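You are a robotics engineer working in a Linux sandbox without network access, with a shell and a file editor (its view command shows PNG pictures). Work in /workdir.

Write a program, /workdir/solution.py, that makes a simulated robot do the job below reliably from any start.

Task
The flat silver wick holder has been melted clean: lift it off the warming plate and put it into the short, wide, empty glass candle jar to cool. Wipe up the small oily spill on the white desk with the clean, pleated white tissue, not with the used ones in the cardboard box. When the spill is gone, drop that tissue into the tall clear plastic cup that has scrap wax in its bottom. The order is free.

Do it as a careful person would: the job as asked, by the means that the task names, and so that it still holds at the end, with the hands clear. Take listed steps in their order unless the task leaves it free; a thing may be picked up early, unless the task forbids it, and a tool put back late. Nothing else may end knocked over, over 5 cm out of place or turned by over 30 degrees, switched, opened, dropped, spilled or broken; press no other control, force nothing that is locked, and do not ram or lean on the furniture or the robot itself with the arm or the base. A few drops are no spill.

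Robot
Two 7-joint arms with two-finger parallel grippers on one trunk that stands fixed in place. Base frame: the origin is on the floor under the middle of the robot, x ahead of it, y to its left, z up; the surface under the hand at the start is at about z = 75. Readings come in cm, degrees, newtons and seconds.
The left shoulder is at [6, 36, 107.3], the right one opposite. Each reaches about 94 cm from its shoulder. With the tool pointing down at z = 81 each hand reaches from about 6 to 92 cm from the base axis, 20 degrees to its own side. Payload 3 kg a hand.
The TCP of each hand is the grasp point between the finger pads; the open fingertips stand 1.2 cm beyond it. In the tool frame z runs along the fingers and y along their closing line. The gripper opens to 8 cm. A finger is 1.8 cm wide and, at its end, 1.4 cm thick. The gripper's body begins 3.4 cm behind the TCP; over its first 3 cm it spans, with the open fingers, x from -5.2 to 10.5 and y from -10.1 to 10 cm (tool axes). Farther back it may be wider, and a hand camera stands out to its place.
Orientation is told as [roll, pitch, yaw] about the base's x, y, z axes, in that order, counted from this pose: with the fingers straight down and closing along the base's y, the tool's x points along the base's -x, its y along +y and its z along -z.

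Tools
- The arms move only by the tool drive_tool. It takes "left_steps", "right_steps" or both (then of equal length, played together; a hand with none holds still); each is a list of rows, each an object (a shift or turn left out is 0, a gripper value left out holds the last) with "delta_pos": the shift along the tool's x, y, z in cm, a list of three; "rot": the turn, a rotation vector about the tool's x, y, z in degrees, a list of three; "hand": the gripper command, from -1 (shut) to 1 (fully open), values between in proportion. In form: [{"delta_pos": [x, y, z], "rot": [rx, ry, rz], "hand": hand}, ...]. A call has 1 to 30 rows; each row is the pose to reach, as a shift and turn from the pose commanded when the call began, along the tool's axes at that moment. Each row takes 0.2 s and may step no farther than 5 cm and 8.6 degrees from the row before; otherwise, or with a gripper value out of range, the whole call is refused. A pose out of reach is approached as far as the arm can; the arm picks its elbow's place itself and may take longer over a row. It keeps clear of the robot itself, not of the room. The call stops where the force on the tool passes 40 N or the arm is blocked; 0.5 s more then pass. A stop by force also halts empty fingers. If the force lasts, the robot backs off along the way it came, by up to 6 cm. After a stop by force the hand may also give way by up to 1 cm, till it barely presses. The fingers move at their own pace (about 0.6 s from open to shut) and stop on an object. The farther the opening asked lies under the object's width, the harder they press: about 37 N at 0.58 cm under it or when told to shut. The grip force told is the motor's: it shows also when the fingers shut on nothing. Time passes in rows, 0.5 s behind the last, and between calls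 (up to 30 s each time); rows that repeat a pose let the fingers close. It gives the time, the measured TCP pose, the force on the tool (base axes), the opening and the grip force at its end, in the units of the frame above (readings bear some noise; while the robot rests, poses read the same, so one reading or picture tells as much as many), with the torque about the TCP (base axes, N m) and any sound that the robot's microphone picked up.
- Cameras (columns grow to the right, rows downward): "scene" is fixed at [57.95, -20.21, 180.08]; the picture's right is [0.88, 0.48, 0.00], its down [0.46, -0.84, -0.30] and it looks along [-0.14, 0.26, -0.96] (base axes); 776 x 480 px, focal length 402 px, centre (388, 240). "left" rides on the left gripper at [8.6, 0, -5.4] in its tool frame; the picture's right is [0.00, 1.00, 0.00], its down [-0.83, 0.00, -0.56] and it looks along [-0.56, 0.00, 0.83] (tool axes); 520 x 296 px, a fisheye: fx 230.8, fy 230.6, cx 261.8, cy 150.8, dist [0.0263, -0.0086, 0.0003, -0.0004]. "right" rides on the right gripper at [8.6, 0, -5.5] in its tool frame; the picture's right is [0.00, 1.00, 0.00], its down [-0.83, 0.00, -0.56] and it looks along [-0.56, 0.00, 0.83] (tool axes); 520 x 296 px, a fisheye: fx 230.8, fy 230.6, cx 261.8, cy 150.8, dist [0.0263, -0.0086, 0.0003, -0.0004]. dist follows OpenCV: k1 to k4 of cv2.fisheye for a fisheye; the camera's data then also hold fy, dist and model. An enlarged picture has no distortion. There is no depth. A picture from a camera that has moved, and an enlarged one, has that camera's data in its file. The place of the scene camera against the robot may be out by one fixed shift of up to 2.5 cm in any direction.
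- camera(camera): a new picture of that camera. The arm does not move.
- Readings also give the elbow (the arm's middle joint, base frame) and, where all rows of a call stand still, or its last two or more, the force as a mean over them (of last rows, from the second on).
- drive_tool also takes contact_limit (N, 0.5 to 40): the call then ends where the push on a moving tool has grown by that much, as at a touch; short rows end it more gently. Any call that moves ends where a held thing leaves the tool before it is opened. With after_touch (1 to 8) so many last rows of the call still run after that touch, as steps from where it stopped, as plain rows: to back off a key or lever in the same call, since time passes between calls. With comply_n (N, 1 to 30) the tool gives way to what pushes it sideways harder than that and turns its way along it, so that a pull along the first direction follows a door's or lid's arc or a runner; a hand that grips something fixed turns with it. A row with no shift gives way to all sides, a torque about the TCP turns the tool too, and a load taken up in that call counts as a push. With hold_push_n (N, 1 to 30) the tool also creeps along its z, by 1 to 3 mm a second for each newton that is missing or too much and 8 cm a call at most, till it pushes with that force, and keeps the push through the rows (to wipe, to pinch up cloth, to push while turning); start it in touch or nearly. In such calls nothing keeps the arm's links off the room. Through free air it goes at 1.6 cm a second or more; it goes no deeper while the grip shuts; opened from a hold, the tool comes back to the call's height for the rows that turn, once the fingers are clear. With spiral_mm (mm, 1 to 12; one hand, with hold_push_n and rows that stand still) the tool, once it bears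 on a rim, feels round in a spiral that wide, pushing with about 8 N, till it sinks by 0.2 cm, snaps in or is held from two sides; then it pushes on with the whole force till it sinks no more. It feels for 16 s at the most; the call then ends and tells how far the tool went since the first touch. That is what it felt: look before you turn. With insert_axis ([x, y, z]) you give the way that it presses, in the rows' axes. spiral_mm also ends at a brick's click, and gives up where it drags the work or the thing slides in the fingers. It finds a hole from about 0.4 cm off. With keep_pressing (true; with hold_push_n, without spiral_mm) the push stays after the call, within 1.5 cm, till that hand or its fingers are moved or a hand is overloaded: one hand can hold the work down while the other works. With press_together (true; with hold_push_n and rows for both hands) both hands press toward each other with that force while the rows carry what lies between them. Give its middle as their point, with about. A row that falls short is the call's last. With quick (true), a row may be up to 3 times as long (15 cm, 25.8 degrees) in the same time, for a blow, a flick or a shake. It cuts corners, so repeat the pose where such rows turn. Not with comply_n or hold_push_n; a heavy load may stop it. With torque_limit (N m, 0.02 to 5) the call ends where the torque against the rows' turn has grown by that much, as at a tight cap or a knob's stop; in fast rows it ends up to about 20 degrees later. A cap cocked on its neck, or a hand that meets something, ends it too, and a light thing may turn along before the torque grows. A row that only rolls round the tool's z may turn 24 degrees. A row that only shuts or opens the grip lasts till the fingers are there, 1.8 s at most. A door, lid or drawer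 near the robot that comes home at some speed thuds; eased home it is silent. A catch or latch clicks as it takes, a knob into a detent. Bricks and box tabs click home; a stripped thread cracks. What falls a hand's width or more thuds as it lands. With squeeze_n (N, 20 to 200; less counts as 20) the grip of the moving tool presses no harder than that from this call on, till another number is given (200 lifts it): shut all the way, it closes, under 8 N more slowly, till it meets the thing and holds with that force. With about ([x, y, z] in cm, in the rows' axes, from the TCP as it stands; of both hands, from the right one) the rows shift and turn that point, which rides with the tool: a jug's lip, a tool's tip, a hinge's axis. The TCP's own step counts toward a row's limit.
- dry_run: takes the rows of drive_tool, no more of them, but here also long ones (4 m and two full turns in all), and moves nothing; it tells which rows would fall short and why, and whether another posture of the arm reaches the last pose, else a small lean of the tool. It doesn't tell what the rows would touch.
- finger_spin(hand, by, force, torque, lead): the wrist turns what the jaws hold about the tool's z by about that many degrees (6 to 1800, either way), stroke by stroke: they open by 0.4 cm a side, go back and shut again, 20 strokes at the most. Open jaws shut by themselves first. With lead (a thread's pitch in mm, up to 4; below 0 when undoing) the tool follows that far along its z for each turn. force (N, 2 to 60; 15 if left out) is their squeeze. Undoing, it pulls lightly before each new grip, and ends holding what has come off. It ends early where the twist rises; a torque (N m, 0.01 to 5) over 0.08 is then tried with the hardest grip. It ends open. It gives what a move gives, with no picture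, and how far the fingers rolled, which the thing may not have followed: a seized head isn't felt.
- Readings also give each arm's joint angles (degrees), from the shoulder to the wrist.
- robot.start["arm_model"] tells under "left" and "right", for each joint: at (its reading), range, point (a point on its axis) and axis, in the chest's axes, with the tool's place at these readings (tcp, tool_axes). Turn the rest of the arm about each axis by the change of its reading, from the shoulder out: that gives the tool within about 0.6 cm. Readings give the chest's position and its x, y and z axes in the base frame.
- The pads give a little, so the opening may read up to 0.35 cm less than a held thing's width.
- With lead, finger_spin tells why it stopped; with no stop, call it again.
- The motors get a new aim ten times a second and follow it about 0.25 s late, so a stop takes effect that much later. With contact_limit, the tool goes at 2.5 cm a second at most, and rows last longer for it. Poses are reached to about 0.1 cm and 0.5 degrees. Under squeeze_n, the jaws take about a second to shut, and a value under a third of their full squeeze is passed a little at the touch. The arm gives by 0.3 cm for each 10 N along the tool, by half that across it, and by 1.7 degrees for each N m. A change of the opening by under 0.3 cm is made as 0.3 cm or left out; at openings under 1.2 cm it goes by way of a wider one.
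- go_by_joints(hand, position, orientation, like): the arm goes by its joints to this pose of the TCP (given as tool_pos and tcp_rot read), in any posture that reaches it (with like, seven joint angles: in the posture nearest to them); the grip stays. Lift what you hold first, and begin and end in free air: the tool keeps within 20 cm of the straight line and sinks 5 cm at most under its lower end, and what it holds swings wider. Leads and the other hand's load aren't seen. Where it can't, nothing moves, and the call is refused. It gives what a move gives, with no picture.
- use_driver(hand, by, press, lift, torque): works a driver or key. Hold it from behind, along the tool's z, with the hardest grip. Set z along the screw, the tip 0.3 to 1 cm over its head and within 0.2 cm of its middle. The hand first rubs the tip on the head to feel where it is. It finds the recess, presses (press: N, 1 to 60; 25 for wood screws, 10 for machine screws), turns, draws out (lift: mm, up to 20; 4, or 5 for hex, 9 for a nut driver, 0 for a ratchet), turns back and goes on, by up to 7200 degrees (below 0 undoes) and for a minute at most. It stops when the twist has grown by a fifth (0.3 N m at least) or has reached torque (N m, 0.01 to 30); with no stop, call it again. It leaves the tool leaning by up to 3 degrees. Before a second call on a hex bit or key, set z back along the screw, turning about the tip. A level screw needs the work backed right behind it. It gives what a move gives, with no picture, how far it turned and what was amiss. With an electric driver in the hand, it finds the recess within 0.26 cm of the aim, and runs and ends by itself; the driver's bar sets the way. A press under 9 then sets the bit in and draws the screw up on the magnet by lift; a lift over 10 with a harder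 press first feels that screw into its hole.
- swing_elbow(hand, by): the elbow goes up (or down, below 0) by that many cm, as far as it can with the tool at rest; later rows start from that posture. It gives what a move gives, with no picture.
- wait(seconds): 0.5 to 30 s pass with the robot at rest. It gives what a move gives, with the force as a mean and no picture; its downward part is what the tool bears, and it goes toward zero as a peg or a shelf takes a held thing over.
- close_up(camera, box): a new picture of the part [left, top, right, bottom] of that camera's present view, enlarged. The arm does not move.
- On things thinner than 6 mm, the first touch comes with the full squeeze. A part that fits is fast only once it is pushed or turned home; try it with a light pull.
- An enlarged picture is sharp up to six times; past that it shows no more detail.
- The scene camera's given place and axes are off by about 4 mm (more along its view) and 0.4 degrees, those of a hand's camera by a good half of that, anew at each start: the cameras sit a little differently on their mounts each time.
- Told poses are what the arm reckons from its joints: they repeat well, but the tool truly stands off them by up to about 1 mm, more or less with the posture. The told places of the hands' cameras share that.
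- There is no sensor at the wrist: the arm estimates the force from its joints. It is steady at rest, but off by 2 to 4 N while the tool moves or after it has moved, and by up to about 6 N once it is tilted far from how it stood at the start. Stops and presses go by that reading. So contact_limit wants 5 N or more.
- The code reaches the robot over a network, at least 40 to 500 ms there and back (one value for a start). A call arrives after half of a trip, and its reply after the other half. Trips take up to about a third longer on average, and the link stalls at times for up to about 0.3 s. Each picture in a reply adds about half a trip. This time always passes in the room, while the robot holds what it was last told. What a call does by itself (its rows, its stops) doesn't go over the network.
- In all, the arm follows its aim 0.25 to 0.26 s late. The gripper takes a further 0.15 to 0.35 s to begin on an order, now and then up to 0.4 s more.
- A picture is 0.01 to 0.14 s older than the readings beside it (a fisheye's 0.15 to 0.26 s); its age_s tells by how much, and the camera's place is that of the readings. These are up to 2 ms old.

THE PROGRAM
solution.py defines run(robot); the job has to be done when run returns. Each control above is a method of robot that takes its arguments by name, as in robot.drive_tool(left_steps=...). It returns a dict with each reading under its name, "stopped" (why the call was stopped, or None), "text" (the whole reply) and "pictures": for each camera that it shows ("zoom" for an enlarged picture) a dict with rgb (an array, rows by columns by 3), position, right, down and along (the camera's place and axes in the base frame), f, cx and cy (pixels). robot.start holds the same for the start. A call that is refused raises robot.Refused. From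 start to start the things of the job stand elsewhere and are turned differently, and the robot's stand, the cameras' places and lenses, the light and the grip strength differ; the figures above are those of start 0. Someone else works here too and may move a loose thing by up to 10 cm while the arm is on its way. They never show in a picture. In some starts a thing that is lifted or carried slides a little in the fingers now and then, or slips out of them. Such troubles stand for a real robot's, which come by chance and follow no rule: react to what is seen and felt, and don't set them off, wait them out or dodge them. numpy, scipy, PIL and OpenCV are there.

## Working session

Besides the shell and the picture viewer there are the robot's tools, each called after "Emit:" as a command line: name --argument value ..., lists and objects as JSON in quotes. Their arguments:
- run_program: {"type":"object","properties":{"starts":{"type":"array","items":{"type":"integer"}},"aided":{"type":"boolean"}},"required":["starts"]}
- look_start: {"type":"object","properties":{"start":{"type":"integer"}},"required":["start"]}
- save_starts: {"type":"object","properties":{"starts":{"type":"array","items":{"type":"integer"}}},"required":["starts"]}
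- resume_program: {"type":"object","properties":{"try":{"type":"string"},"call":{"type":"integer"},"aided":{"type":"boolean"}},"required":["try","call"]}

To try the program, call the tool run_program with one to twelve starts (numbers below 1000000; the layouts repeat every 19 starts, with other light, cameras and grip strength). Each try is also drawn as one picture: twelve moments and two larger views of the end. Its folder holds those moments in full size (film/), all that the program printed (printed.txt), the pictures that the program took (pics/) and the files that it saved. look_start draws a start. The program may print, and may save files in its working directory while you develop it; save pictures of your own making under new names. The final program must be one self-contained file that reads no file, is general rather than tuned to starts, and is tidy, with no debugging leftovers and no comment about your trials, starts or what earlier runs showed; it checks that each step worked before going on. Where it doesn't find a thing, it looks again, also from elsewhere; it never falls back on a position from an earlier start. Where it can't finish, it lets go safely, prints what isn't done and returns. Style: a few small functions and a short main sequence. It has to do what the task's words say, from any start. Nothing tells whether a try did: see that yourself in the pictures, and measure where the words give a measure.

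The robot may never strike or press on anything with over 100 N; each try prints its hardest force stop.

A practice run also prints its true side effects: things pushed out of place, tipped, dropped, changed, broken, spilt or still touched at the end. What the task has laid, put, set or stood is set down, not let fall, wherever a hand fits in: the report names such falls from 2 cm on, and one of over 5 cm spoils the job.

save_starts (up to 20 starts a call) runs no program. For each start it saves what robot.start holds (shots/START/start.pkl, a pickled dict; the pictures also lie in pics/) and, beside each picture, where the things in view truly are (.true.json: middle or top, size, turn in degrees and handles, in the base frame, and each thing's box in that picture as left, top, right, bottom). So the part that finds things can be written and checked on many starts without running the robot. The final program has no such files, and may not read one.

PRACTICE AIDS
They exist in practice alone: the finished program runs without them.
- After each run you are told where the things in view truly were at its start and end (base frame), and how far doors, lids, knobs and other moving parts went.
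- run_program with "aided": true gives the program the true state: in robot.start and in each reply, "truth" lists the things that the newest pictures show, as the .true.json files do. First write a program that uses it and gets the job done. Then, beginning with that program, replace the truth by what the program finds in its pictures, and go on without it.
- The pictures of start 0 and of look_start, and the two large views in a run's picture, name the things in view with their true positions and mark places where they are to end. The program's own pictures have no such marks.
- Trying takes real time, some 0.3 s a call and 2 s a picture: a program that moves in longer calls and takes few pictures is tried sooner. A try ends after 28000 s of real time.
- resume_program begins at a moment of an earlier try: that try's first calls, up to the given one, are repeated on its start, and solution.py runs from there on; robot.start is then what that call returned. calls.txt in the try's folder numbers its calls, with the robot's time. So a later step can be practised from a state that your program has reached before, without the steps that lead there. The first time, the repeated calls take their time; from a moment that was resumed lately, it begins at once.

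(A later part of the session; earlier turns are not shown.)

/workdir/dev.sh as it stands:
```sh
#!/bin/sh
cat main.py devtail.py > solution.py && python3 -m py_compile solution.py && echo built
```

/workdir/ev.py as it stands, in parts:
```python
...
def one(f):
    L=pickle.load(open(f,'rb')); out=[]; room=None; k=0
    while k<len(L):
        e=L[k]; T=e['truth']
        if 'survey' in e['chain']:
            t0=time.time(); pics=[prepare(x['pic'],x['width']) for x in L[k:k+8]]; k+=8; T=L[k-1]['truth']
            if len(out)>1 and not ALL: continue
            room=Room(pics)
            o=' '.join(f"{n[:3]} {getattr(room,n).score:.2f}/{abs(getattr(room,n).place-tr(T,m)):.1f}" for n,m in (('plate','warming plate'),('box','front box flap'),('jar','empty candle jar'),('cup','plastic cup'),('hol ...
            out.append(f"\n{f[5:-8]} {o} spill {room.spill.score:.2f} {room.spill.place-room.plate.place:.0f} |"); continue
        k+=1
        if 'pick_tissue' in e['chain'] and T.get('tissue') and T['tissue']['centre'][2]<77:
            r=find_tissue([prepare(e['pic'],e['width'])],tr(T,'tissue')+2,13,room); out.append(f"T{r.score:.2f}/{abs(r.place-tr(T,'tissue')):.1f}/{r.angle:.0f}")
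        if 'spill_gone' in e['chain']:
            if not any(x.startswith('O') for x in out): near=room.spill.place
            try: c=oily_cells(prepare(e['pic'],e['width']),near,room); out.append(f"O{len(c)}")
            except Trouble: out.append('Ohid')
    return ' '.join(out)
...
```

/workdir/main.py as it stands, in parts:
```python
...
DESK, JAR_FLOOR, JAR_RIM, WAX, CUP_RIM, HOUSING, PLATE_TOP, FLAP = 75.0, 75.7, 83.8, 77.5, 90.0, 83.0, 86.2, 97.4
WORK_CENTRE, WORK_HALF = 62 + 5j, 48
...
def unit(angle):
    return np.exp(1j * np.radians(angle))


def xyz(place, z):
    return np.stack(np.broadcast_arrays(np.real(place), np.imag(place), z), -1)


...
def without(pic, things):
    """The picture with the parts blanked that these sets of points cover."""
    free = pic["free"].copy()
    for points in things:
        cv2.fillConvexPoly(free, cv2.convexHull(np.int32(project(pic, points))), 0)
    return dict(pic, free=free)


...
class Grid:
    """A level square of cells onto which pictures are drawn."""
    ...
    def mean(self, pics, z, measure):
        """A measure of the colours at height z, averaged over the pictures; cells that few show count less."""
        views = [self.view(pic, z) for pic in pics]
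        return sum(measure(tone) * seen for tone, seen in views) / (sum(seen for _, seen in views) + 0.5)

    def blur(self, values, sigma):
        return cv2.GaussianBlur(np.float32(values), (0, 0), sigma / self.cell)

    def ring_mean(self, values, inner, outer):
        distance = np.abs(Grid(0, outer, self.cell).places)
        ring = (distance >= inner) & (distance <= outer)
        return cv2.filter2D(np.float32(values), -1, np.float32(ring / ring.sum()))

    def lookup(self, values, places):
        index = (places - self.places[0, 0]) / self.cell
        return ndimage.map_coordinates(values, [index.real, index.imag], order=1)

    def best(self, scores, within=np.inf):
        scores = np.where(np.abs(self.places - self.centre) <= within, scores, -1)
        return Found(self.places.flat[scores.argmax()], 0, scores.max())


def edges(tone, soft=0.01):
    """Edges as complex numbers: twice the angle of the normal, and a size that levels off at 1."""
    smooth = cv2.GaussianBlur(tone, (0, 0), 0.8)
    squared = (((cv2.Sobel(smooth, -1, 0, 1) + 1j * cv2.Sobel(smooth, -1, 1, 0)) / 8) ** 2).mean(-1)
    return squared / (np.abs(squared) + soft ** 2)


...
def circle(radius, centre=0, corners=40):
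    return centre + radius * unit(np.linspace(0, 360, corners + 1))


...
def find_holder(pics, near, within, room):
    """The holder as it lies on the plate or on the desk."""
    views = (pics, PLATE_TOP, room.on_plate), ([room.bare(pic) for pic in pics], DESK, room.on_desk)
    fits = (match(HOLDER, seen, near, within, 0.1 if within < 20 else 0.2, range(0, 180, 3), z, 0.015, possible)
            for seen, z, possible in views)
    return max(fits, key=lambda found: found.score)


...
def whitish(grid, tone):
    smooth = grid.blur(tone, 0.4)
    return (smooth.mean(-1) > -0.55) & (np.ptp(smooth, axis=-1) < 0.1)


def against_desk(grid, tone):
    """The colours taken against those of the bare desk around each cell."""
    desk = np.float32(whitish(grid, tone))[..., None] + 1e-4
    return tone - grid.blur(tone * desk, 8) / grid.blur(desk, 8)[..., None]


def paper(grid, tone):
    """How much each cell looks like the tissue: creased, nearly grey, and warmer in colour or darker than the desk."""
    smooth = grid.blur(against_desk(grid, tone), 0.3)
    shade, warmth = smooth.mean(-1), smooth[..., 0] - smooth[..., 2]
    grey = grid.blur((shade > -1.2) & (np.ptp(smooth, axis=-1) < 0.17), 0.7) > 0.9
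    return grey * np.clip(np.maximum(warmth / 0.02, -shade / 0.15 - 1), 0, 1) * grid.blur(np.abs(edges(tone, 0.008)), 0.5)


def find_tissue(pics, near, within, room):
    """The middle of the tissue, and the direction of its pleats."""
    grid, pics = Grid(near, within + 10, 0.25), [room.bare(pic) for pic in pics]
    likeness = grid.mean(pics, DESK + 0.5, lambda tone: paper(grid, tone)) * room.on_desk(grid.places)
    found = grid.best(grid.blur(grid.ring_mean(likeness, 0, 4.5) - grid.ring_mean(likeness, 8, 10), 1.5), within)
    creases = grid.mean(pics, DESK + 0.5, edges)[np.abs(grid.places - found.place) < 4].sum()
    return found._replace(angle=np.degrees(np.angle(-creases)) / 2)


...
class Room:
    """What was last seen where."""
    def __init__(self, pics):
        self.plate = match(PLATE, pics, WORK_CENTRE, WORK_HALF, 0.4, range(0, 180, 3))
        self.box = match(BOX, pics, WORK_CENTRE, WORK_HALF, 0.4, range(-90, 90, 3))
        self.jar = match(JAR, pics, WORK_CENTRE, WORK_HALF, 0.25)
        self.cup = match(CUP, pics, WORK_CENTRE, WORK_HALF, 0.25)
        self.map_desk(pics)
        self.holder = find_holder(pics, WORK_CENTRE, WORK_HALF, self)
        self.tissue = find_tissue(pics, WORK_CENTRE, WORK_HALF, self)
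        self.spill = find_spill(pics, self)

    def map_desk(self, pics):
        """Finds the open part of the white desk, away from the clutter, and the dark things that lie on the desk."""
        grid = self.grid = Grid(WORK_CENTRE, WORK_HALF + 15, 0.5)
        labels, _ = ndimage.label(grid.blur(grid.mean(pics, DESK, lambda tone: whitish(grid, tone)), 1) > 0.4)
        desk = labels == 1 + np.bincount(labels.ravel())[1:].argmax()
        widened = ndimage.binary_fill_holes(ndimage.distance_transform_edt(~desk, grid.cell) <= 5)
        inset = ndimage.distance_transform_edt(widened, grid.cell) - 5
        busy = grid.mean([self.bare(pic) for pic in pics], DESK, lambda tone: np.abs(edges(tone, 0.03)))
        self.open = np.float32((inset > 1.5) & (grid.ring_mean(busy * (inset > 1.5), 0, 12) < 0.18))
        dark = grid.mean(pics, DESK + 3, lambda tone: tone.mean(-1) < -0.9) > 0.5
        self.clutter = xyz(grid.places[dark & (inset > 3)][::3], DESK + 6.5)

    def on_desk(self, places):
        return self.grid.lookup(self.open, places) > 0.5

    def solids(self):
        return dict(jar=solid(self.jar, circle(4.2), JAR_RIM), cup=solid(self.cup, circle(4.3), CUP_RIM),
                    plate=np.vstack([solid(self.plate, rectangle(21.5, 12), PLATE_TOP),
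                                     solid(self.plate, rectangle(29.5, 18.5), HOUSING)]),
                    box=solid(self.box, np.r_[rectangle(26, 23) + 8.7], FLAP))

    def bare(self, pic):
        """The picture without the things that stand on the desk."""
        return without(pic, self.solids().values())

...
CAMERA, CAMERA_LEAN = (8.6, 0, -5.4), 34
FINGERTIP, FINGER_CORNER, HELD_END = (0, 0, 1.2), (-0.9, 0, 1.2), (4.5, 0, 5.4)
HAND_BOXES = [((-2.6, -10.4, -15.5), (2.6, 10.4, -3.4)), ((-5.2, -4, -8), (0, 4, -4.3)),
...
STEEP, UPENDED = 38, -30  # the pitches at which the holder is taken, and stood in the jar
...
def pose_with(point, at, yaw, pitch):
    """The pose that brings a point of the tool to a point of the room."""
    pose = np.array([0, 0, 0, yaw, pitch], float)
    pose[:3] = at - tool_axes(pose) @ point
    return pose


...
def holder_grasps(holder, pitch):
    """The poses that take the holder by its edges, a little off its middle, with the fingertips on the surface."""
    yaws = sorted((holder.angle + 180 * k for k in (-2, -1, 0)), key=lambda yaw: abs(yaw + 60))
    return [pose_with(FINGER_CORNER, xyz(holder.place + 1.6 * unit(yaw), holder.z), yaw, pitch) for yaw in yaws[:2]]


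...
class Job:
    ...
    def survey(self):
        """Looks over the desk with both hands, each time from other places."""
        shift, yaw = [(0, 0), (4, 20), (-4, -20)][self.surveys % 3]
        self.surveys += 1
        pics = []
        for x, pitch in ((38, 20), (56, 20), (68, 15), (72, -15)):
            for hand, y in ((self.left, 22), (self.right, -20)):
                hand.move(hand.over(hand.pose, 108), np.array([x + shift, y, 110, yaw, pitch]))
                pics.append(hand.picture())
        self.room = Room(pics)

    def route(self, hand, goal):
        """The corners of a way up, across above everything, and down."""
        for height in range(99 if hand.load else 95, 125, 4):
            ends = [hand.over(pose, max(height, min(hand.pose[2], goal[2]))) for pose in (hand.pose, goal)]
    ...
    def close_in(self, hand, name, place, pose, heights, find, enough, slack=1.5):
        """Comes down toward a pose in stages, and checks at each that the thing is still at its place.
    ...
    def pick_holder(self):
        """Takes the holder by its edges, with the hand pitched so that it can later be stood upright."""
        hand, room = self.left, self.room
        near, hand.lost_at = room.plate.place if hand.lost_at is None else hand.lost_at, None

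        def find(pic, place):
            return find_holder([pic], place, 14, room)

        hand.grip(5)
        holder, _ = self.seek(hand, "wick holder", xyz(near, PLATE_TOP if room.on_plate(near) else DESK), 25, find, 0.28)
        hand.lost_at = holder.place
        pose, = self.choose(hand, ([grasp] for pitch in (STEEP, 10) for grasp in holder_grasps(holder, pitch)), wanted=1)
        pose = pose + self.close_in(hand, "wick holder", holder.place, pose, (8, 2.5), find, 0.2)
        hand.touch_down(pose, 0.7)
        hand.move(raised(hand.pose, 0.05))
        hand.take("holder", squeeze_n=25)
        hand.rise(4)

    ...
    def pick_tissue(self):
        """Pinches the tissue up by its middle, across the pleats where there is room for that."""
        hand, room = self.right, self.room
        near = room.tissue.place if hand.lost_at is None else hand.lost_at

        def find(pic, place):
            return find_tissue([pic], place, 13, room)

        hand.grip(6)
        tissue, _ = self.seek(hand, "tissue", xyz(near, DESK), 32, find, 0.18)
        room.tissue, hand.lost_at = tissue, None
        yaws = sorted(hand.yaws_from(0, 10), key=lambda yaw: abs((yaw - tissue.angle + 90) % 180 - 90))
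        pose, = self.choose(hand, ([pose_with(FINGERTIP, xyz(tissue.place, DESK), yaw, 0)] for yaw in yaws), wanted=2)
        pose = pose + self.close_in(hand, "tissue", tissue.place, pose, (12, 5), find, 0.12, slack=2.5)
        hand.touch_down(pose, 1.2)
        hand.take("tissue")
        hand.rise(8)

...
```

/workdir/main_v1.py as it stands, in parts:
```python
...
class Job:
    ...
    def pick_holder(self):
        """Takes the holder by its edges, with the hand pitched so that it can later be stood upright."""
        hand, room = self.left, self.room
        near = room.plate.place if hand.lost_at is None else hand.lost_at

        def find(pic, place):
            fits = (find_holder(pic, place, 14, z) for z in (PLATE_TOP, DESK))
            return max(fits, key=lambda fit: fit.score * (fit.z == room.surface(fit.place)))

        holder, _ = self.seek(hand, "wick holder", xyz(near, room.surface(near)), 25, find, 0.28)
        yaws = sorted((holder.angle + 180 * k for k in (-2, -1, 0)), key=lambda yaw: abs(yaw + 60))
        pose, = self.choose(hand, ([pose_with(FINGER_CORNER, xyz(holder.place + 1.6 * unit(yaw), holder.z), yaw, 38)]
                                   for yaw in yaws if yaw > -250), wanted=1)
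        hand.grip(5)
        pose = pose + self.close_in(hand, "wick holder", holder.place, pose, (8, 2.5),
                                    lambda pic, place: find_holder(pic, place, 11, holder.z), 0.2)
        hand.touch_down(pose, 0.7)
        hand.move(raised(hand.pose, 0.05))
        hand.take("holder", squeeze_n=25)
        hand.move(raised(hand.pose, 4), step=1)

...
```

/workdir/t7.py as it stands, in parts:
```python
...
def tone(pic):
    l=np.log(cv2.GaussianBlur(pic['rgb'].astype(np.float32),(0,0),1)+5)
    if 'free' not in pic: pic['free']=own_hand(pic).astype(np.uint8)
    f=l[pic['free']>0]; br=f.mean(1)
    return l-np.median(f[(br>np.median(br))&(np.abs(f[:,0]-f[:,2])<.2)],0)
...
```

View /workdir/viz/m.png

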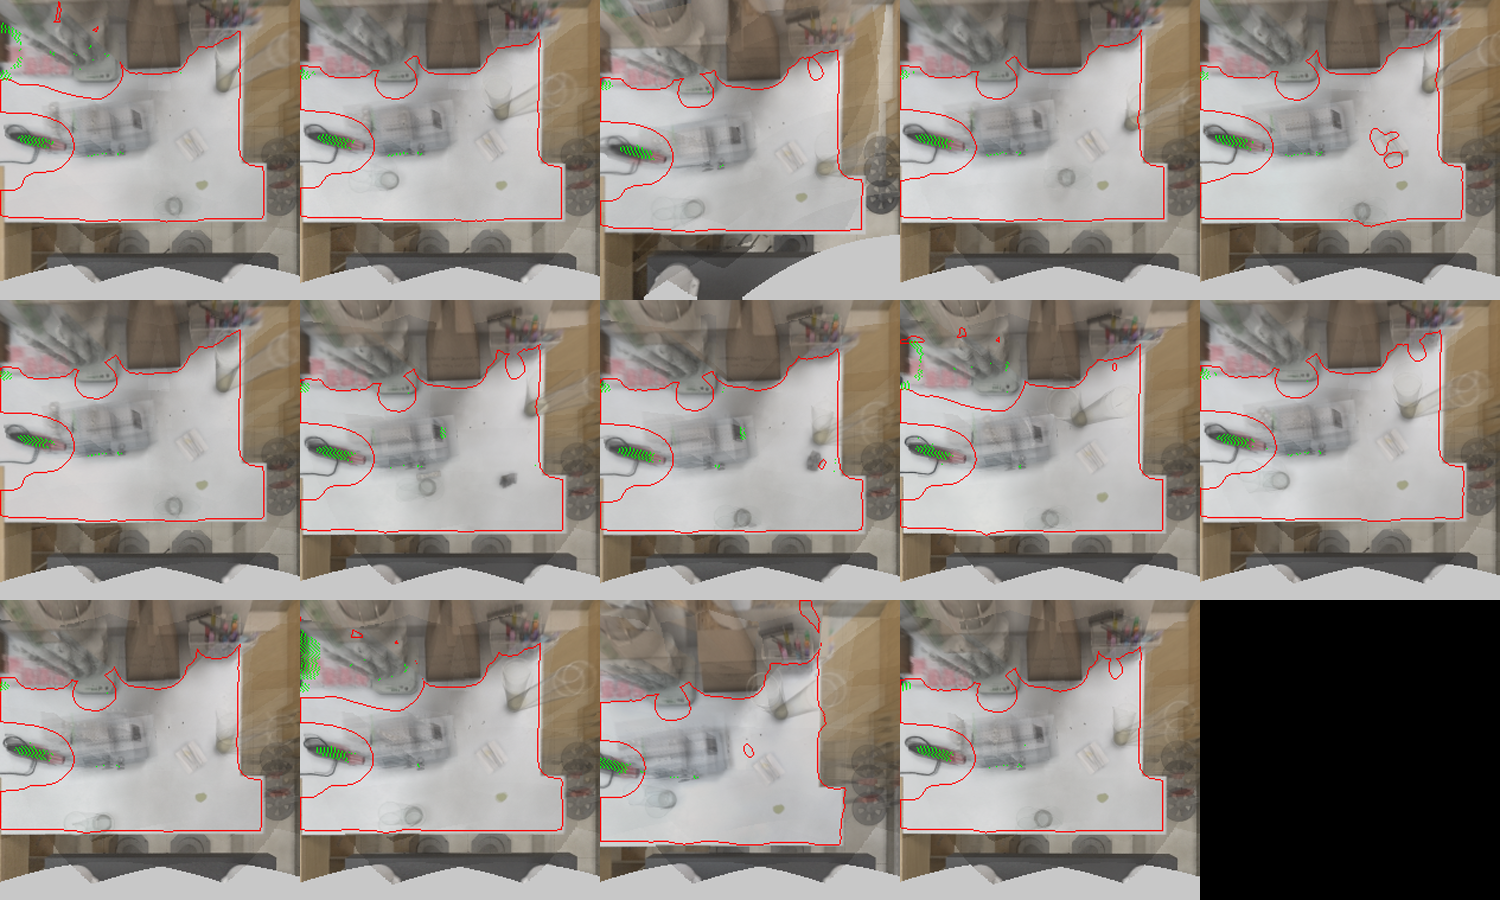

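```bash
cd /workdir && python3 - <<'E'
s=open('main.py').read()
def rep(a,b):
    global s
    assert s.count(a)==1,(s.count(a),a)
    s=s.replace(a,b)
a=s.index("    def map_desk"); b=s.index("    def solids")
s=s[:a]+'''    def map_desk(self, pics):
        """Finds how far within the white desk's border each place lies, and the dark things that lie there."""
        grid = self.grid = Grid(WORK_CENTRE, WORK_HALF + 15, 0.5)
        labels, _ = ndimage.label(grid.blur(grid.mean(pics, DESK, lambda tone: whitish(grid, tone)), 1) > 0.4)
        desk = labels == 1 + np.bincount(labels.ravel())[1:].argmax()
        widened = ndimage.binary_fill_holes(ndimage.distance_transform_edt(~desk, grid.cell) <= 5)
        self.inset = ndimage.distance_transform_edt(widened, grid.cell) - 5
        dark = grid.mean(pics, DESK + 3, lambda tone: tone.mean(-1) < -0.9) > 0.5
        self.clutter = xyz(grid.places[dark & (self.inset > 3)][::3], DESK + 6.5)

    def on_desk(self, places):
        return self.grid.lookup(self.inset, places) > 1.5

'''+s[b:]
rep("        self.holder = find_holder(pics, WORK_CENTRE, WORK_HALF, self)\n","")
rep('''    found = grid.best(grid.blur(grid.ring_mean(likeness, 0, 4.5) - grid.ring_mean(likeness, 8, 10), 1.5), within)
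''','''    busy = grid.mean(pics, DESK + 0.5, lambda tone: np.abs(edges(tone, 0.03)))
    found = grid.best(grid.blur(grid.ring_mean(likeness, 0, 4.5) - 0.7 * grid.ring_mean(busy, 8, 10), 1), within)
''')
rep('''        self.room = Room(pics)
''','''        self.room = Room(pics)
        for hand, find in ((self.left, find_holder), (self.right, find_tissue)):
            if hand.lost_at is not None:
                hand.lost_at = find(pics, hand.lost_at, 30, self.room).place
''')
rep("near, hand.lost_at = room.plate.place if hand.lost_at is None else hand.lost_at, None","near = room.plate.place if hand.lost_at is None else hand.lost_at")
rep("        hand.lost_at = holder.place\n","        hand.lost_at = None if holder.z == PLATE_TOP else holder.place\n")
rep("        room.tissue, hand.lost_at = tissue, None\n","        hand.lost_at = tissue.place\n")
rep('''    return [pose_with(FINGER_CORNER, xyz(holder.place + 1.6 * unit(yaw), holder.z), yaw, pitch) for yaw in yaws[:2]]''',
'''    corner = np.add(FINGERTIP, (-0.9 * np.sign(pitch), 0, 0))
    return [pose_with(corner, xyz(holder.place + 1.6 * unit(yaw), holder.z), yaw, pitch) for yaw in yaws[:2]]''')
rep("FINGERTIP, FINGER_CORNER, HELD_END = (0, 0, 1.2), (-0.9, 0, 1.2), (4.5, 0, 5.4)","FINGERTIP, HELD_END = (0, 0, 1.2), (4.5, 0, 5.4)")
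rep("for pitch in (STEEP, 10) for grasp","for pitch in (STEEP, 24, 10, -10) for grasp")
rep('''        pose = pose + self.close_in(hand, "tissue", tissue.place, pose, (12, 5), find, 0.12, slack=2.5)''','''        self.close_in(hand, "tissue", tissue.place, pose, (14, 7), find, 0.1, slack=3)''')
open('main.py','w').write(s)
E
python3 - <<'E'
s=open('/workdir/ev.py').read()
s=s.replace(",('holder','waxy wick holder')","")
s=s.replace('''            out.append(f"\\n{f[5:-8]}''','''            t=room.tissue.place; r2=find_tissue([without(p,[xyz(circle(9,t),75)]) for p in pics],WORK_CENTRE,WORK_HALF,room); o+=f" 2nd {r2.score:.2f}"
            out.append(f"\\n{f[5:-8]}''')
open('/workdir/ev.py','w').write(s)
E
python3 ev.py '016*,017*,015_start39,015_start43,013_start40,013_start41' | cut -c1-260
```

```text
016_start12 pla 0.61/0.6 box 0.58/0.4 jar 0.42/0.2 cup 0.56/0.4 tis 0.51/0.6 2nd 0.42 spill 0.14 -21-38j | O1627 T0.38/0.4/36 T0.41/1.2/38 T0.50/2.0/-27 O275 O0 O0
016_start14 pla 0.62/0.9 box 0.59/0.1 jar 0.62/0.3 cup 0.56/0.2 tis 0.47/1.0 2nd 0.38 spill 0.14 -22-38j | O1507 T0.36/0.2/35 T0.40/0.7/36 T0.48/1.4/27 O478 O0 O0
016_start42 pla 0.58/0.5 box 0.69/0.3 jar 0.54/0.4 cup 0.61/0.1 tis 0.48/1.0 2nd 0.32 spill 0.14 -22-37j | 
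016_start42 pla 0.52/0.9 box 0.67/0.1 jar 0.52/0.4 cup 0.58/0.1 tis 0.48/0.8 2nd 0.32 spill 0.14 -22-38j | O1559 T0.37/0.2/36 T0.42/0.2/38 T0.45/0.4/39 O1425 O0 O0
016_start44 pla 0.62/0.9 box 0.59/0.3 jar 0.43/0.4 cup 0.63/0.3 tis 0.50/0.4 2nd 0.41 spill 0.14 -22-39j | O1578 T0.39/0.2/35 T0.40/1.3/32 T0.50/1.9/-23 O1101 O0 O0
017_start11 pla 0.63/0.9 box 0.59/0.4 jar 0.40/0.2 cup 0.61/0.6 tis 0.53/0.5 2nd 0.41 spill 0.14 -22-38j | 
017_start11 pla 0.62/0.9 box 0.70/0.4 jar 0.41/0.2 cup 0.52/0.6 tis 0.50/0.8 2nd 0.39 spill 0.15 -22-38j | Ohid O1729 O1718 O1713 O1713
017_start12 pla 0.61/0.6 box 0.59/0.1 jar 0.43/0.2 cup 0.54/0.3 tis 0.51/0.6 2nd 0.37 spill 0.14 -22-38j | O1654 T0.34/0.5/36 T0.32/1.3/38 T0.52/1.6/-12 O1639 T0.23/1.0/-63 T0.20/1.1/-66 T0.37/2.5/-50 O1642 T0.20/1.0/-62 T0.16/0.8/-64 T0.38/2.2/-55 O1647 T0.24
017_start16 pla 0.61/0.5 box 0.70/0.1 jar 0.54/0.3 cup 0.62/0.2 tis 0.51/0.6 2nd 0.33 spill 0.15 -22-38j | O1501 T0.39/0.0/36 T0.43/1.1/35 T0.51/1.5/-8 O37 O0 O0 T0.27/0.2/-65 T0.28/0.2/-65 T0.28/0.4/-65 T0.28/0.2/-62 T0.27/0.2/-66 T0.28/0.2/-65 T0.27/0.0/-61 
017_start3 pla 0.59/0.7 box 0.67/0.4 jar 0.48/0.3 cup 0.61/0.2 tis 0.48/0.7 2nd 0.33 spill 0.15 -21-38j | O1542 T0.37/0.2/36 T0.32/0.7/38 T0.41/1.8/42 O947 O0 O0 T0.35/0.5/-23 T0.36/0.5/-20 T0.35/0.6/-25 T0.35/0.5/-23 T0.36/0.6/-19 T0.35/0.6/-26 T0.36/0.6/-22 
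017_start7 pla 0.52/0.5 box 0.57/0.5 jar 0.45/0.1 cup 0.50/0.6 tis 0.49/0.2 2nd 0.44 spill 0.15 -22-38j | O1510 T0.35/0.6/36 T0.42/1.4/38 T0.49/2.1/-15 O247 O0 O0
017_start9 pla 0.63/0.5 box 0.59/0.3 jar 0.62/0.4 cup 0.64/0.4 tis 0.52/0.4 2nd 0.39 spill 0.15 -22-38j | O1545 T0.40/0.5/35 T0.43/0.5/34 T0.49/1.0/29 O1654 T0.28/0.0/48 T0.29/1.6/38 T0.37/2.8/22 O1675 T0.34/0.6/45 T0.29/1.6/38 T0.37/3.1/14 O1646 T0.30/0.0/46 
015_start39 pla 0.58/0.9 box 0.67/0.7 jar 0.57/0.5 cup 0.58/0.4 tis 0.50/1.0 2nd 0.34 spill 0.14 -22-37j | O1561 T0.39/0.5/36 T0.25/0.9/36 T0.29/0.4/38 O366 O0 O0
015_start43 pla 0.55/0.9 box 0.62/0.3 jar 0.61/0.5 cup 0.57/0.6 tis 0.50/0.8 2nd 0.44 spill 0.15 -22-38j | O1547 T0.40/0.4/36 T0.44/0.9/35 T0.52/1.2/-4 O160 O0 O0
013_start40 pla 0.61/0.9 box 0.71/0.3 jar 0.48/0.3 cup 0.49/0.6 tis 0.44/0.5 2nd 0.27 spill 0.14 -22-37j | T0.21/0.5/34 T0.17/0.6/33 T0.19/0.6/35 T0.23/0.2/33 T0.49/0.9/35
013_start41 pla 0.56/0.5 box 0.67/0.6 jar 0.50/0.3 cup 0.60/0.2 tis 0.51/0.2 2nd 0.33 spill 0.15 -21-38j | T0.37/0.4/35 T0.33/0.8/38 T0.42/1.8/37
```

```bash
cd /workdir && python3 - <<'E'
s=open('main.py').read()
def rep(a,b):
    global s
    assert s.count(a)==1,(s.count(a),a)
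    s=s.replace(a,b)
a=s.index("def paper("); b=s.index("    busy = grid.mean(pics, DESK + 0.5")
s=s[:a]+'''def paper(grid, tone, fresh):
    """How much each cell looks like the tissue: creased, and a little warmer than the desk or, once used, darker."""
    smooth = grid.blur(against_desk(grid, tone), 0.3)
    shade, warmth = smooth.mean(-1), smooth[..., 0] - smooth[..., 2]
    grey = grid.blur((shade > (-0.45 if fresh else -1.2)) & (np.ptp(smooth, axis=-1) < 0.17), 0.7) > 0.9
    tint = np.maximum(warmth / 0.02, 0 if fresh else -shade / 0.15 - 1)
    return grey * tint.clip(0, 1) * grid.blur(np.abs(edges(tone, 0.008)), 0.5)


def find_tissue(pics, near, within, room, fresh=False):
    """The middle of the tissue, and the direction of its pleats."""
    grid, pics = Grid(near, within + 10, 0.25), [room.bare(pic) for pic in pics]
    likeness = grid.mean(pics, DESK + 0.5, lambda tone: paper(grid, tone, fresh)) * room.on_desk(grid.places)
'''+s[b:]
rep("find_tissue(pics, WORK_CENTRE, WORK_HALF, self)","find_tissue(pics, WORK_CENTRE, WORK_HALF, self, fresh=True)")
rep('''        self.close_in(hand, "tissue", tissue.place, pose, (14, 7), find, 0.1, slack=3)''','''        pose = pose + self.close_in(hand, "tissue", tissue.place, pose, (14, 6), find, 0.1, slack=3.5)''')
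open('main.py','w').write(s)
E
sed -i 's/WORK_CENTRE,WORK_HALF,room); o+=/WORK_CENTRE,WORK_HALF,room,True); o+=/' ev.py; python3 ev.py '016*,017*,015_start39,015_start43,013_start40,013_start41' | cut -c1-140; ./dev.sh
```

```text
016_start12 pla 0.61/0.6 box 0.58/0.4 jar 0.42/0.2 cup 0.56/0.4 tis 0.51/0.6 2nd 0.37 spill 0.14 -21-38j | O1627 T0.38/0.4/36 T0.41/1.2/38 T
016_start14 pla 0.62/0.9 box 0.59/0.1 jar 0.62/0.3 cup 0.56/0.2 tis 0.47/1.0 2nd 0.37 spill 0.14 -22-38j | O1507 T0.36/0.2/35 T0.40/0.7/36 T
016_start42 pla 0.58/0.5 box 0.69/0.3 jar 0.54/0.4 cup 0.61/0.1 tis 0.48/1.0 2nd 0.32 spill 0.14 -22-37j | 
016_start42 pla 0.52/0.9 box 0.67/0.1 jar 0.52/0.4 cup 0.58/0.1 tis 0.48/0.8 2nd 0.30 spill 0.14 -22-38j | O1559 T0.37/0.2/36 T0.42/0.2/38 T
016_start44 pla 0.62/0.9 box 0.59/0.3 jar 0.43/0.4 cup 0.63/0.3 tis 0.50/0.4 2nd 0.40 spill 0.14 -22-39j | O1578 T0.39/0.2/35 T0.40/1.3/32 T
017_start11 pla 0.63/0.9 box 0.59/0.4 jar 0.40/0.2 cup 0.61/0.6 tis 0.53/0.7 2nd 0.41 spill 0.14 -22-38j | 
017_start11 pla 0.62/0.9 box 0.70/0.4 jar 0.41/0.2 cup 0.52/0.6 tis 0.49/0.5 2nd 0.34 spill 0.15 -22-38j | Ohid O1729 O1718 O1713 O1713
017_start12 pla 0.61/0.6 box 0.59/0.1 jar 0.43/0.2 cup 0.54/0.3 tis 0.51/0.6 2nd 0.36 spill 0.14 -22-38j | O1654 T0.34/0.5/36 T0.32/1.3/38 T
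017_start16 pla 0.61/0.5 box 0.70/0.1 jar 0.54/0.3 cup 0.62/0.2 tis 0.51/0.6 2nd 0.33 spill 0.15 -22-38j | O1501 T0.39/0.0/36 T0.43/1.1/35 T
017_start3 pla 0.59/0.7 box 0.67/0.4 jar 0.48/0.3 cup 0.61/0.2 tis 0.48/0.7 2nd 0.32 spill 0.15 -21-38j | O1542 T0.37/0.2/36 T0.32/0.7/38 T0
017_start7 pla 0.52/0.5 box 0.57/0.5 jar 0.45/0.1 cup 0.50/0.6 tis 0.49/0.2 2nd 0.22 spill 0.15 -22-38j | O1510 T0.35/0.6/36 T0.42/1.4/38 T0
017_start9 pla 0.63/0.5 box 0.59/0.3 jar 0.62/0.4 cup 0.64/0.4 tis 0.52/0.4 2nd 0.38 spill 0.15 -22-38j | O1545 T0.40/0.5/35 T0.43/0.5/34 T0
015_start39 pla 0.58/0.9 box 0.67/0.7 jar 0.57/0.5 cup 0.58/0.4 tis 0.50/1.0 2nd 0.33 spill 0.14 -22-37j | O1561 T0.39/0.5/36 T0.25/0.9/36 T
015_start43 pla 0.55/0.9 box 0.62/0.3 jar 0.61/0.5 cup 0.57/0.6 tis 0.50/0.8 2nd 0.32 spill 0.15 -22-38j | O1547 T0.40/0.4/36 T0.44/0.9/35 T
013_start40 pla 0.61/0.9 box 0.71/0.3 jar 0.48/0.3 cup 0.49/0.6 tis 0.44/0.5 2nd 0.20 spill 0.14 -22-37j | T0.21/0.5/34 T0.17/0.6/33 T0.19/0
013_start41 pla 0.56/0.5 box 0.67/0.6 jar 0.50/0.3 cup 0.60/0.2 tis 0.51/0.2 2nd 0.31 spill 0.15 -21-38j | T0.37/0.4/35 T0.33/0.8/38 T0.42/1
built
```

Emit:
run_program --starts '[11,1030,1026,1013,1019,1008,1003,12]' --aided true

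```text
start 11: the program ran to its end; ended at 312 s after 209 calls; force stops 0; side effects: none; picture: runs/021_start11/film.png
truly, at the start (base frame, cm): waxy wick holder middle [71.0, 15.7, 86.6], turned -58.0 degrees; empty candle jar middle [36.1, -0.3, 79.4], turned 53.0 degrees; tissue middle [63.9, -12.7, 75.5], its own corners [[56.7, -11.7, 75.0], [62.5, -19.8, 75.2], [71.1, -13.8, 75.4], [65.1, -5.5, 75.0]], 85% lying open; plastic cup middle [88.5, -28.3, 82.5], turned -124.0 degrees; warming plate dial middle [60.2, 17.5, 79.5], turned to 0.0 degrees (shut 0.0, open 210.0); warming plate middle [69.1, 20.1, 80.6], turned -82.0 degrees; warming plate switch middle [71.8, 5.5, 80.6], turned to -0.0 degrees (shut 0.0, open 24.0); front box flap middle [92.1, 3.1, 97.4], turned to 181.1 degrees (shut 0.0, open 200.0)
truly, at the end (base frame, cm): waxy wick holder middle [36.4, -0.6, 80.3], turned -58.0 degrees; empty candle jar middle [36.1, 0.0, 79.4], turned 54.0 degrees; tissue middle [87.7, -28.6, 79.4], its own corners [[86.6, -27.1, 77.4], [90.4, -30.7, 80.2], [85.2, -28.6, 83.5], [86.2, -26.9, 77.8]], 15% lying open; plastic cup middle [88.5, -28.3, 82.5], turned -123.0 degrees; heat gun switch middle [65.8, 54.0, 80.3], turned to -0.0 degrees (shut 0.0, open 24.0); heat gun cord middle [69.9, 75.1, 94.7]; heat gun middle [65.0, 50.2, 77.4], turned -103.0 degrees
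truly, parts that move: warming plate dial turns from 0 (shut) to 210 (open) degrees: 0 at the start, 0 to 0 on the way, 0 at the end; warming plate switch turns from 0 (shut) to 24 (open) degrees: -0 at the start, -0 to -0 on the way, -0 at the end; front box flap turns from 0 (shut) to 200 (open) degrees: 181.1 at the start, 181.1 to 181.1 on the way, 181.1 at the end; heat gun switch turns from 0 (shut) to 24 (open) degrees: -0 at the start, -0 to -0 on the way, -0 at the end; left box flap turns from 0 (shut) to 200 (open) degrees: 158.1 at the start, 158.1 to 158.1 on the way, 158.1 at the end; tare key slides from 0 (shut) to 2 (open) mm: -0 at the start, -0 to -0 on the way, -0 at the end; right box flap turns from 0 (shut) to 200 (open) degrees: 136.1 at the start, 136.1 to 136.1 on the way, 136.1 at the end
Looking again: the wick holder is no longer where it was
Looking again: the holder is not in the fingers

start 1030: the program ran to its end; ended at 383 s after 197 calls; force stops 0; side effects: none; picture: runs/021_start1030/film.png
truly, at the start (base frame, cm): waxy wick holder middle [62.7, 23.6, 86.6], turned -94.0 degrees; empty candle jar middle [37.1, 27.8, 79.4], turned 10.0 degrees; tissue middle [58.9, -12.7, 75.5], its own corners [[51.7, -11.7, 75.0], [57.5, -19.8, 75.2], [66.1, -13.8, 75.4], [60.1, -5.5, 75.0]], 85% lying open; plastic cup middle [54.1, -26.3, 82.5], turned -22.0 degrees; warming plate dial middle [55.2, 17.5, 79.5], turned to 0.0 degrees (shut 0.0, open 210.0); warming plate middle [64.1, 20.1, 80.6], turned -82.0 degrees; warming plate switch middle [66.8, 5.6, 80.6], turned to -0.0 degrees (shut 0.0, open 24.0); front box flap middle [87.1, 3.1, 97.4], turned to 181.1 degrees (shut 0.0, open 200.0)
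truly, at the end (base frame, cm): waxy wick holder middle [37.2, 27.5, 80.3], turned -89.0 degrees; empty candle jar middle [37.2, 28.0, 79.4], turned 8.0 degrees; tissue middle [54.2, -26.5, 78.1], its own corners [[51.2, -26.6, 78.8], [52.7, -28.8, 78.6], [56.7, -27.7, 79.4], [54.8, -25.3, 77.4]], 15% lying open; plastic cup middle [54.1, -26.3, 82.5], turned -22.0 degrees; heat gun cord middle [64.8, 75.1, 94.7]; heat gun middle [60.0, 50.2, 77.4], turned -103.0 degrees
truly, parts that move: warming plate dial turns from 0 (shut) to 210 (open) degrees: 0 at the start, 0 to 0 on the way, 0 at the end; warming plate switch turns from 0 (shut) to 24 (open) degrees: -0 at the start, -0 to -0 on the way, -0 at the end; front box flap turns from 0 (shut) to 200 (open) degrees: 181.1 at the start, 181.1 to 181.1 on the way, 181.1 at the end; heat gun switch turns from 0 (shut) to 24 (open) degrees: -0 at the start, -0 to -0 on the way, -0 at the end; left box flap turns from 0 (shut) to 200 (open) degrees: 158.1 at the start, 158.1 to 158.1 on the way, 158.1 at the end; right box flap turns from 0 (shut) to 200 (open) degrees: 136.1 at the start, 136.1 to 136.1 on the way, 136.1 at the end; tare key slides from 0 (shut) to 2 (open) mm: -0 at the start, -0 to -0 on the way, -0 at the end
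Looking again: the wick holder is not to be seen

start 1026: the program ran to its end; ended at 243 s after 144 calls; force stops 0; side effects: none; picture: runs/021_start1026/film.png
truly, at the start (base frame, cm): waxy wick holder middle [68.7, 14.8, 86.5], turned -87.0 degrees; empty candle jar middle [37.4, 27.8, 79.4], turned 67.0 degrees; tissue middle [63.9, -12.7, 75.5], its own corners [[56.7, -11.7, 75.0], [62.5, -19.8, 75.2], [71.1, -13.8, 75.4], [65.1, -5.5, 75.0]], 85% lying open; plastic cup middle [63.8, -26.2, 82.5], turned -7.0 degrees; warming plate dial middle [60.2, 17.5, 79.5], turned to 0.0 degrees (shut 0.0, open 210.0); warming plate middle [69.1, 20.1, 80.6], turned -82.0 degrees
truly, at the end (base frame, cm): waxy wick holder middle [37.7, 27.4, 80.3], turned -89.0 degrees; empty candle jar middle [37.6, 28.0, 79.4], turned 67.0 degrees; tissue middle [64.8, -26.7, 79.3], its own corners [[62.4, -28.9, 80.4], [64.9, -27.3, 78.8], [66.0, -25.0, 81.7], [65.5, -27.5, 79.1]], 13% lying open; plastic cup middle [63.8, -26.2, 82.5], turned -7.0 degrees; heat gun switch middle [65.8, 54.0, 80.3], turned to -0.0 degrees (shut 0.0, open 24.0); heat gun middle [65.0, 50.2, 77.4], turned -103.0 degrees; heat gun cord middle [69.9, 75.1, 94.7]
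truly, parts that move: warming plate dial turns from 0 (shut) to 210 (open) degrees: 0 at the start, 0 to 0 on the way, 0 at the end; warming plate switch turns from 0 (shut) to 24 (open) degrees: -0 at the start, -0 to -0 on the way, -0 at the end; front box flap turns from 0 (shut) to 200 (open) degrees: 181.1 at the start, 181.1 to 181.1 on the way, 181.1 at the end; heat gun switch turns from 0 (shut) to 24 (open) degrees: -0 at the start, -0 to -0 on the way, -0 at the end; left box flap turns from 0 (shut) to 200 (open) degrees: 158.1 at the start, 158.1 to 158.1 on the way, 158.1 at the end; tare key slides from 0 (shut) to 2 (open) mm: -0 at the start, -0 to -0 on the way, -0 at the end; right box flap turns from 0 (shut) to 200 (open) degrees: 136.1 at the start, 136.1 to 136.1 on the way, 136.1 at the end

start 1013: the program ran to its end; ended at 237 s after 144 calls; force stops 0; side effects: none; picture: runs/021_start1013/film.png
truly, at the start (base frame, cm): waxy wick holder middle [68.5, 22.3, 86.6], turned -16.0 degrees; empty candle jar middle [50.3, -1.7, 79.4], turned 36.0 degrees; tissue middle [63.9, -12.7, 75.5], its own corners [[56.7, -11.7, 75.0], [62.5, -19.8, 75.2], [71.1, -13.8, 75.4], [65.1, -5.5, 75.0]], 85% lying open; plastic cup middle [72.6, -28.7, 82.5], turned -44.0 degrees; warming plate middle [69.1, 20.1, 80.6], turned -82.0 degrees; warming plate dial middle [60.2, 17.5, 79.5], turned to 0.0 degrees (shut 0.0, open 210.0); front box flap middle [92.1, 3.1, 97.4], turned to 181.1 degrees (shut 0.0, open 200.0); warming plate switch middle [71.8, 5.6, 80.6], turned to -0.0 degrees (shut 0.0, open 24.0); used tissue middle [97.8, 2.9, 95.9], its own corners [[95.9, 3.3, 98.5], [96.5, 1.3, 97.9], [101.2, -0.5, 94.3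], [97.9, 7.5, 95.4]], 90% lying open; left box flap middle [104.4, 19.0, 98.8], turned to 158.1 degrees (shut 0.0, open 200.0)
truly, at the end (base frame, cm): waxy wick holder middle [49.9, -1.4, 80.0], turned -15.0 degrees; empty candle jar middle [50.1, -1.5, 79.4], turned 36.0 degrees; tissue middle [72.9, -28.9, 78.6], its own corners [[70.1, -29.4, 79.6], [72.9, -28.3, 80.2], [74.9, -26.9, 79.6], [73.5, -31.4, 79.8]], 18% lying open; plastic cup middle [72.6, -28.7, 82.5], turned -44.0 degrees; heat gun cord middle [69.8, 75.1, 94.7]; heat gun middle [65.0, 50.2, 77.4], turned -103.0 degrees
truly, parts that move: warming plate dial turns from 0 (shut) to 210 (open) degrees: 0 at the start, 0 to 0 on the way, 0 at the end; front box flap turns from 0 (shut) to 200 (open) degrees: 181.1 at the start, 181.1 to 181.1 on the way, 181.1 at the end; warming plate switch turns from 0 (shut) to 24 (open) degrees: -0 at the start, -0 to -0 on the way, -0 at the end; left box flap turns from 0 (shut) to 200 (open) degrees: 158.1 at the start, 158.1 to 158.1 on the way, 158.1 at the end; heat gun switch turns from 0 (shut) to 24 (open) degrees: -0 at the start, -0 to -0 on the way, -0 at the end; tare key slides from 0 (shut) to 2 (open) mm: -0 at the start, -0 to -0 on the way, -0 at the end; right box flap turns from 0 (shut) to 200 (open) degrees: 136.1 at the start, 136.1 to 136.1 on the way, 136.1 at the end

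start 1019: the program ran to its end; ended at 377 s after 198 calls; force stops 0; side effects: none; picture: runs/021_start1019/film.png
truly, at the start (base frame, cm): waxy wick holder middle [68.7, 26.9, 86.6], turned 8.0 degrees; empty candle jar middle [38.3, -5.0, 79.4], turned -48.0 degrees; tissue middle [63.9, -12.7, 75.5], its own corners [[56.7, -11.7, 75.0], [62.5, -19.8, 75.2], [71.1, -13.8, 75.4], [65.1, -5.5, 75.0]], 85% lying open; plastic cup middle [88.7, -25.7, 82.5], turned -110.0 degrees; warming plate middle [69.1, 20.1, 80.6], turned -82.0 degrees; front box flap middle [92.1, 3.1, 97.4], turned to 181.1 degrees (shut 0.0, open 200.0); warming plate dial middle [60.2, 17.5, 79.5], turned to 0.0 degrees (shut 0.0, open 210.0); used tissue middle [97.8, 2.9, 95.9], its own corners [[95.9, 3.3, 98.5], [96.5, 1.3, 97.9], [101.2, -0.5, 94.3], [97.9, 7.5, 95.4]], 90% lying open; left box flap middle [104.4, 19.0, 98.8], turned to 158.1 degrees (shut 0.0, open 200.0); pressed bale of shredded paper middle [100.7, 8.8, 90.4], turned -88.0 degrees; tare key middle [91.8, 22.9, 76.8], slid to -0.0 (shut 0.0, open 0.2); used tissue middle [105.3, 7.9, 95.1], its own corners [[100.4, 9.9, 95.0], [99.8, 3.0, 93.8], [113.0, 5.8, 95.0], [110.1, 14.8, 95.2]], 100% lying open
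truly, at the end (base frame, cm): waxy wick holder middle [38.7, -4.8, 80.3], turned 12.0 degrees; empty candle jar middle [38.1, -5.0, 79.4], turned -49.0 degrees; tissue middle [88.8, -26.2, 78.4], its own corners [[90.5, -24.6, 78.6], [87.3, -28.3, 80.0], [86.2, -26.9, 77.5], [91.1, -25.6, 77.4]], 19% lying open; plastic cup middle [88.7, -25.7, 82.5], turned -110.0 degrees; heat gun cord middle [69.8, 75.1, 94.7]; heat gun middle [65.0, 50.2, 77.4], turned -103.0 degrees
truly, parts that move: front box flap turns from 0 (shut) to 200 (open) degrees: 181.1 at the start, 181.1 to 181.1 on the way, 181.1 at the end; warming plate dial turns from 0 (shut) to 210 (open) degrees: 0 at the start, 0 to 0 on the way, 0 at the end; left box flap turns from 0 (shut) to 200 (open) degrees: 158.1 at the start, 158.1 to 158.1 on the way, 158.1 at the end; tare key slides from 0 (shut) to 2 (open) mm: -0 at the start, -0 to -0 on the way, -0 at the end; warming plate switch turns from 0 (shut) to 24 (open) degrees: -0 at the start, -0 to -0 on the way, -0 at the end; heat gun switch turns from 0 (shut) to 24 (open) degrees: -0 at the start, -0 to -0 on the way, -0 at the end; right box flap turns from 0 (shut) to 200 (open) degrees: 136.1 at the start, 136.1 to 136.1 on the way, 136.1 at the end
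Looking again: the holder is not in the fingers

start 1008: the program ran to its end; ended at 405 s after 183 calls; force stops 0; side effects: none; picture: runs/021_start1008/film.png
truly, at the start (base frame, cm): waxy wick holder middle [66.0, 19.7, 86.6], turned 90.0 degrees; empty candle jar middle [31.1, 23.9, 79.4], turned -26.0 degrees; tissue middle [58.9, -12.7, 75.5], its own corners [[51.7, -11.7, 75.0], [57.5, -19.8, 75.2], [66.1, -13.8, 75.4], [60.1, -5.5, 75.0]], 85% lying open; plastic cup middle [63.5, -26.1, 82.5], turned -79.0 degrees; warming plate dial middle [55.2, 17.5, 79.5], turned to 0.0 degrees (shut 0.0, open 210.0); warming plate middle [64.1, 20.1, 80.6], turned -82.0 degrees; front box flap middle [87.1, 3.1, 97.4], turned to 181.1 degrees (shut 0.0, open 200.0); warming plate switch middle [66.8, 5.6, 80.6], turned to -0.0 degrees (shut 0.0, open 24.0)
truly, at the end (base frame, cm): waxy wick holder middle [31.0, 23.4, 80.3], turned 75.0 degrees; empty candle jar middle [31.2, 24.1, 79.4], turned -28.0 degrees; tissue middle [63.3, -26.0, 78.4], its own corners [[65.3, -27.3, 80.5], [62.3, -28.7, 78.3], [61.9, -26.3, 77.4], [64.4, -26.3, 80.3]], 20% lying open; plastic cup middle [63.5, -26.1, 82.5], turned -79.0 degrees; heat gun switch middle [60.8, 54.1, 80.3], turned to -0.0 degrees (shut 0.0, open 24.0); heat gun cord middle [64.8, 75.1, 94.7]; heat gun middle [60.0, 50.2, 77.4], turned -103.0 degrees
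truly, parts that move: warming plate dial turns from 0 (shut) to 210 (open) degrees: 0 at the start, 0 to 0 on the way, 0 at the end; front box flap turns from 0 (shut) to 200 (open) degrees: 181.1 at the start, 181.1 to 181.1 on the way, 181.1 at the end; warming plate switch turns from 0 (shut) to 24 (open) degrees: -0 at the start, -0 to -0 on the way, -0 at the end; heat gun switch turns from 0 (shut) to 24 (open) degrees: -0 at the start, -0 to -0 on the way, -0 at the end; left box flap turns from 0 (shut) to 200 (open) degrees: 158.1 at the start, 158.1 to 158.1 on the way, 158.1 at the end; right box flap turns from 0 (shut) to 200 (open) degrees: 136.1 at the start, 136.1 to 136.1 on the way, 136.1 at the end; tare key slides from 0 (shut) to 2 (open) mm: -0 at the start, -0 to -0 on the way, -0 at the end
Looking again: the holder is not in the fingers
Looking again: the wick holder is no longer where it was

start 1003: the program ran to its end; ended at 350 s after 185 calls; force stops 0; side effects: none; picture: runs/021_start1003/film.png
truly, at the start (base frame, cm): waxy wick holder middle [62.3, 17.9, 86.6], turned 71.0 degrees; empty candle jar middle [41.6, 24.4, 79.4], turned -45.0 degrees; tissue middle [58.9, -12.7, 75.5], its own corners [[51.7, -11.7, 75.0], [57.5, -19.8, 75.2], [66.1, -13.8, 75.4], [60.1, -5.5, 75.0]], 85% lying open; plastic cup middle [78.1, -20.8, 82.5], turned 107.0 degrees; warming plate middle [64.1, 20.1, 80.6], turned -82.0 degrees; warming plate dial middle [55.2, 17.5, 79.5], turned to 0.0 degrees (shut 0.0, open 210.0); front box flap middle [87.1, 3.1, 97.4], turned to 181.1 degrees (shut 0.0, open 200.0); warming plate switch middle [66.8, 5.5, 80.6], turned to -0.0 degrees (shut 0.0, open 24.0)
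truly, at the end (base frame, cm): waxy wick holder middle [41.9, 24.1, 80.3], turned 121.0 degrees; empty candle jar middle [41.5, 24.6, 79.4], turned -44.0 degrees; tissue middle [78.1, -22.0, 78.7], its own corners [[75.6, -20.1, 77.4], [77.3, -23.5, 81.6], [80.1, -22.8, 81.9], [78.6, -20.8, 77.4]], 14% lying open; plastic cup middle [78.1, -20.8, 82.5], turned 107.0 degrees; heat gun switch middle [60.8, 54.0, 80.3], turned to -0.0 degrees (shut 0.0, open 24.0); heat gun cord middle [64.9, 75.1, 94.7]; heat gun middle [60.0, 50.2, 77.4], turned -103.0 degrees
truly, parts that move: warming plate dial turns from 0 (shut) to 210 (open) degrees: 0 at the start, 0 to 0 on the way, 0 at the end; front box flap turns from 0 (shut) to 200 (open) degrees: 181.1 at the start, 181.1 to 181.1 on the way, 181.1 at the end; warming plate switch turns from 0 (shut) to 24 (open) degrees: -0 at the start, -0 to -0 on the way, -0 at the end; heat gun switch turns from 0 (shut) to 24 (open) degrees: -0 at the start, -0 to -0 on the way, -0 at the end; left box flap turns from 0 (shut) to 200 (open) degrees: 158.1 at the start, 158.1 to 158.1 on the way, 158.1 at the end; tare key slides from 0 (shut) to 2 (open) mm: -0 at the start, -0 to -0 on the way, -0 at the end; right box flap turns from 0 (shut) to 200 (open) degrees: 136.1 at the start, 136.1 to 136.1 on the way, 136.1 at the end
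Looking again: the holder is not in the fingers
Looking again: the wick holder is no longer where it was

start 12: the program ran to its end; ended at 305 s after 254 calls; force stops 0; side effects: none; picture: runs/021_start12/film.png
truly, at the start (base frame, cm): waxy wick holder middle [68.7, 26.9, 86.6], turned 8.0 degrees; empty candle jar middle [38.3, -5.0, 79.4], turned -48.0 degrees; tissue middle [63.9, -12.7, 75.5], its own corners [[56.7, -11.7, 75.0], [62.5, -19.8, 75.2], [71.1, -13.8, 75.4], [65.1, -5.5, 75.0]], 85% lying open; plastic cup middle [88.7, -25.7, 82.5], turned -110.0 degrees; warming plate dial middle [60.2, 17.5, 79.5], turned to 0.0 degrees (shut 0.0, open 210.0); warming plate middle [69.1, 20.1, 80.6], turned -82.0 degrees
truly, at the end (base frame, cm): waxy wick holder middle [38.6, -5.0, 80.3], turned 15.0 degrees; empty candle jar middle [38.2, -5.1, 79.4], turned -49.0 degrees; tissue middle [88.5, -25.4, 78.0], its own corners [[87.6, -23.1, 78.3], [86.8, -23.6, 78.4], [90.9, -23.9, 78.0], [88.0, -24.3, 78.2]], 14% lying open; plastic cup middle [88.7, -25.7, 82.5], turned -110.0 degrees; heat gun switch middle [65.8, 54.0, 80.3], turned to -0.0 degrees (shut 0.0, open 24.0); heat gun cord middle [69.9, 75.1, 94.7]; heat gun middle [65.0, 50.2, 77.4], turned -103.0 degrees
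truly, parts that move: warming plate dial turns from 0 (shut) to 210 (open) degrees: 0 at the start, 0 to 0 on the way, 0 at the end; warming plate switch turns from 0 (shut) to 24 (open) degrees: -0 at the start, -0 to -0 on the way, -0 at the end; front box flap turns from 0 (shut) to 200 (open) degrees: 181.1 at the start, 181.1 to 181.1 on the way, 181.1 at the end; heat gun switch turns from 0 (shut) to 24 (open) degrees: -0 at the start, -0 to -0 on the way, -0 at the end; tare key slides from 0 (shut) to 2 (open) mm: -0 at the start, -0 to -0 on the way, -0 at the end; right box flap turns from 0 (shut) to 200 (open) degrees: 136.1 at the start, 136.1 to 136.1 on the way, 136.1 at the end; left box flap turns from 0 (shut) to 200 (open) degrees: 158.1 at the start, 158.1 to 158.1 on the way, 158.1 at the end
Looking again: the cup is no longer where it was
Looking again: the cup is no longer where it was
```

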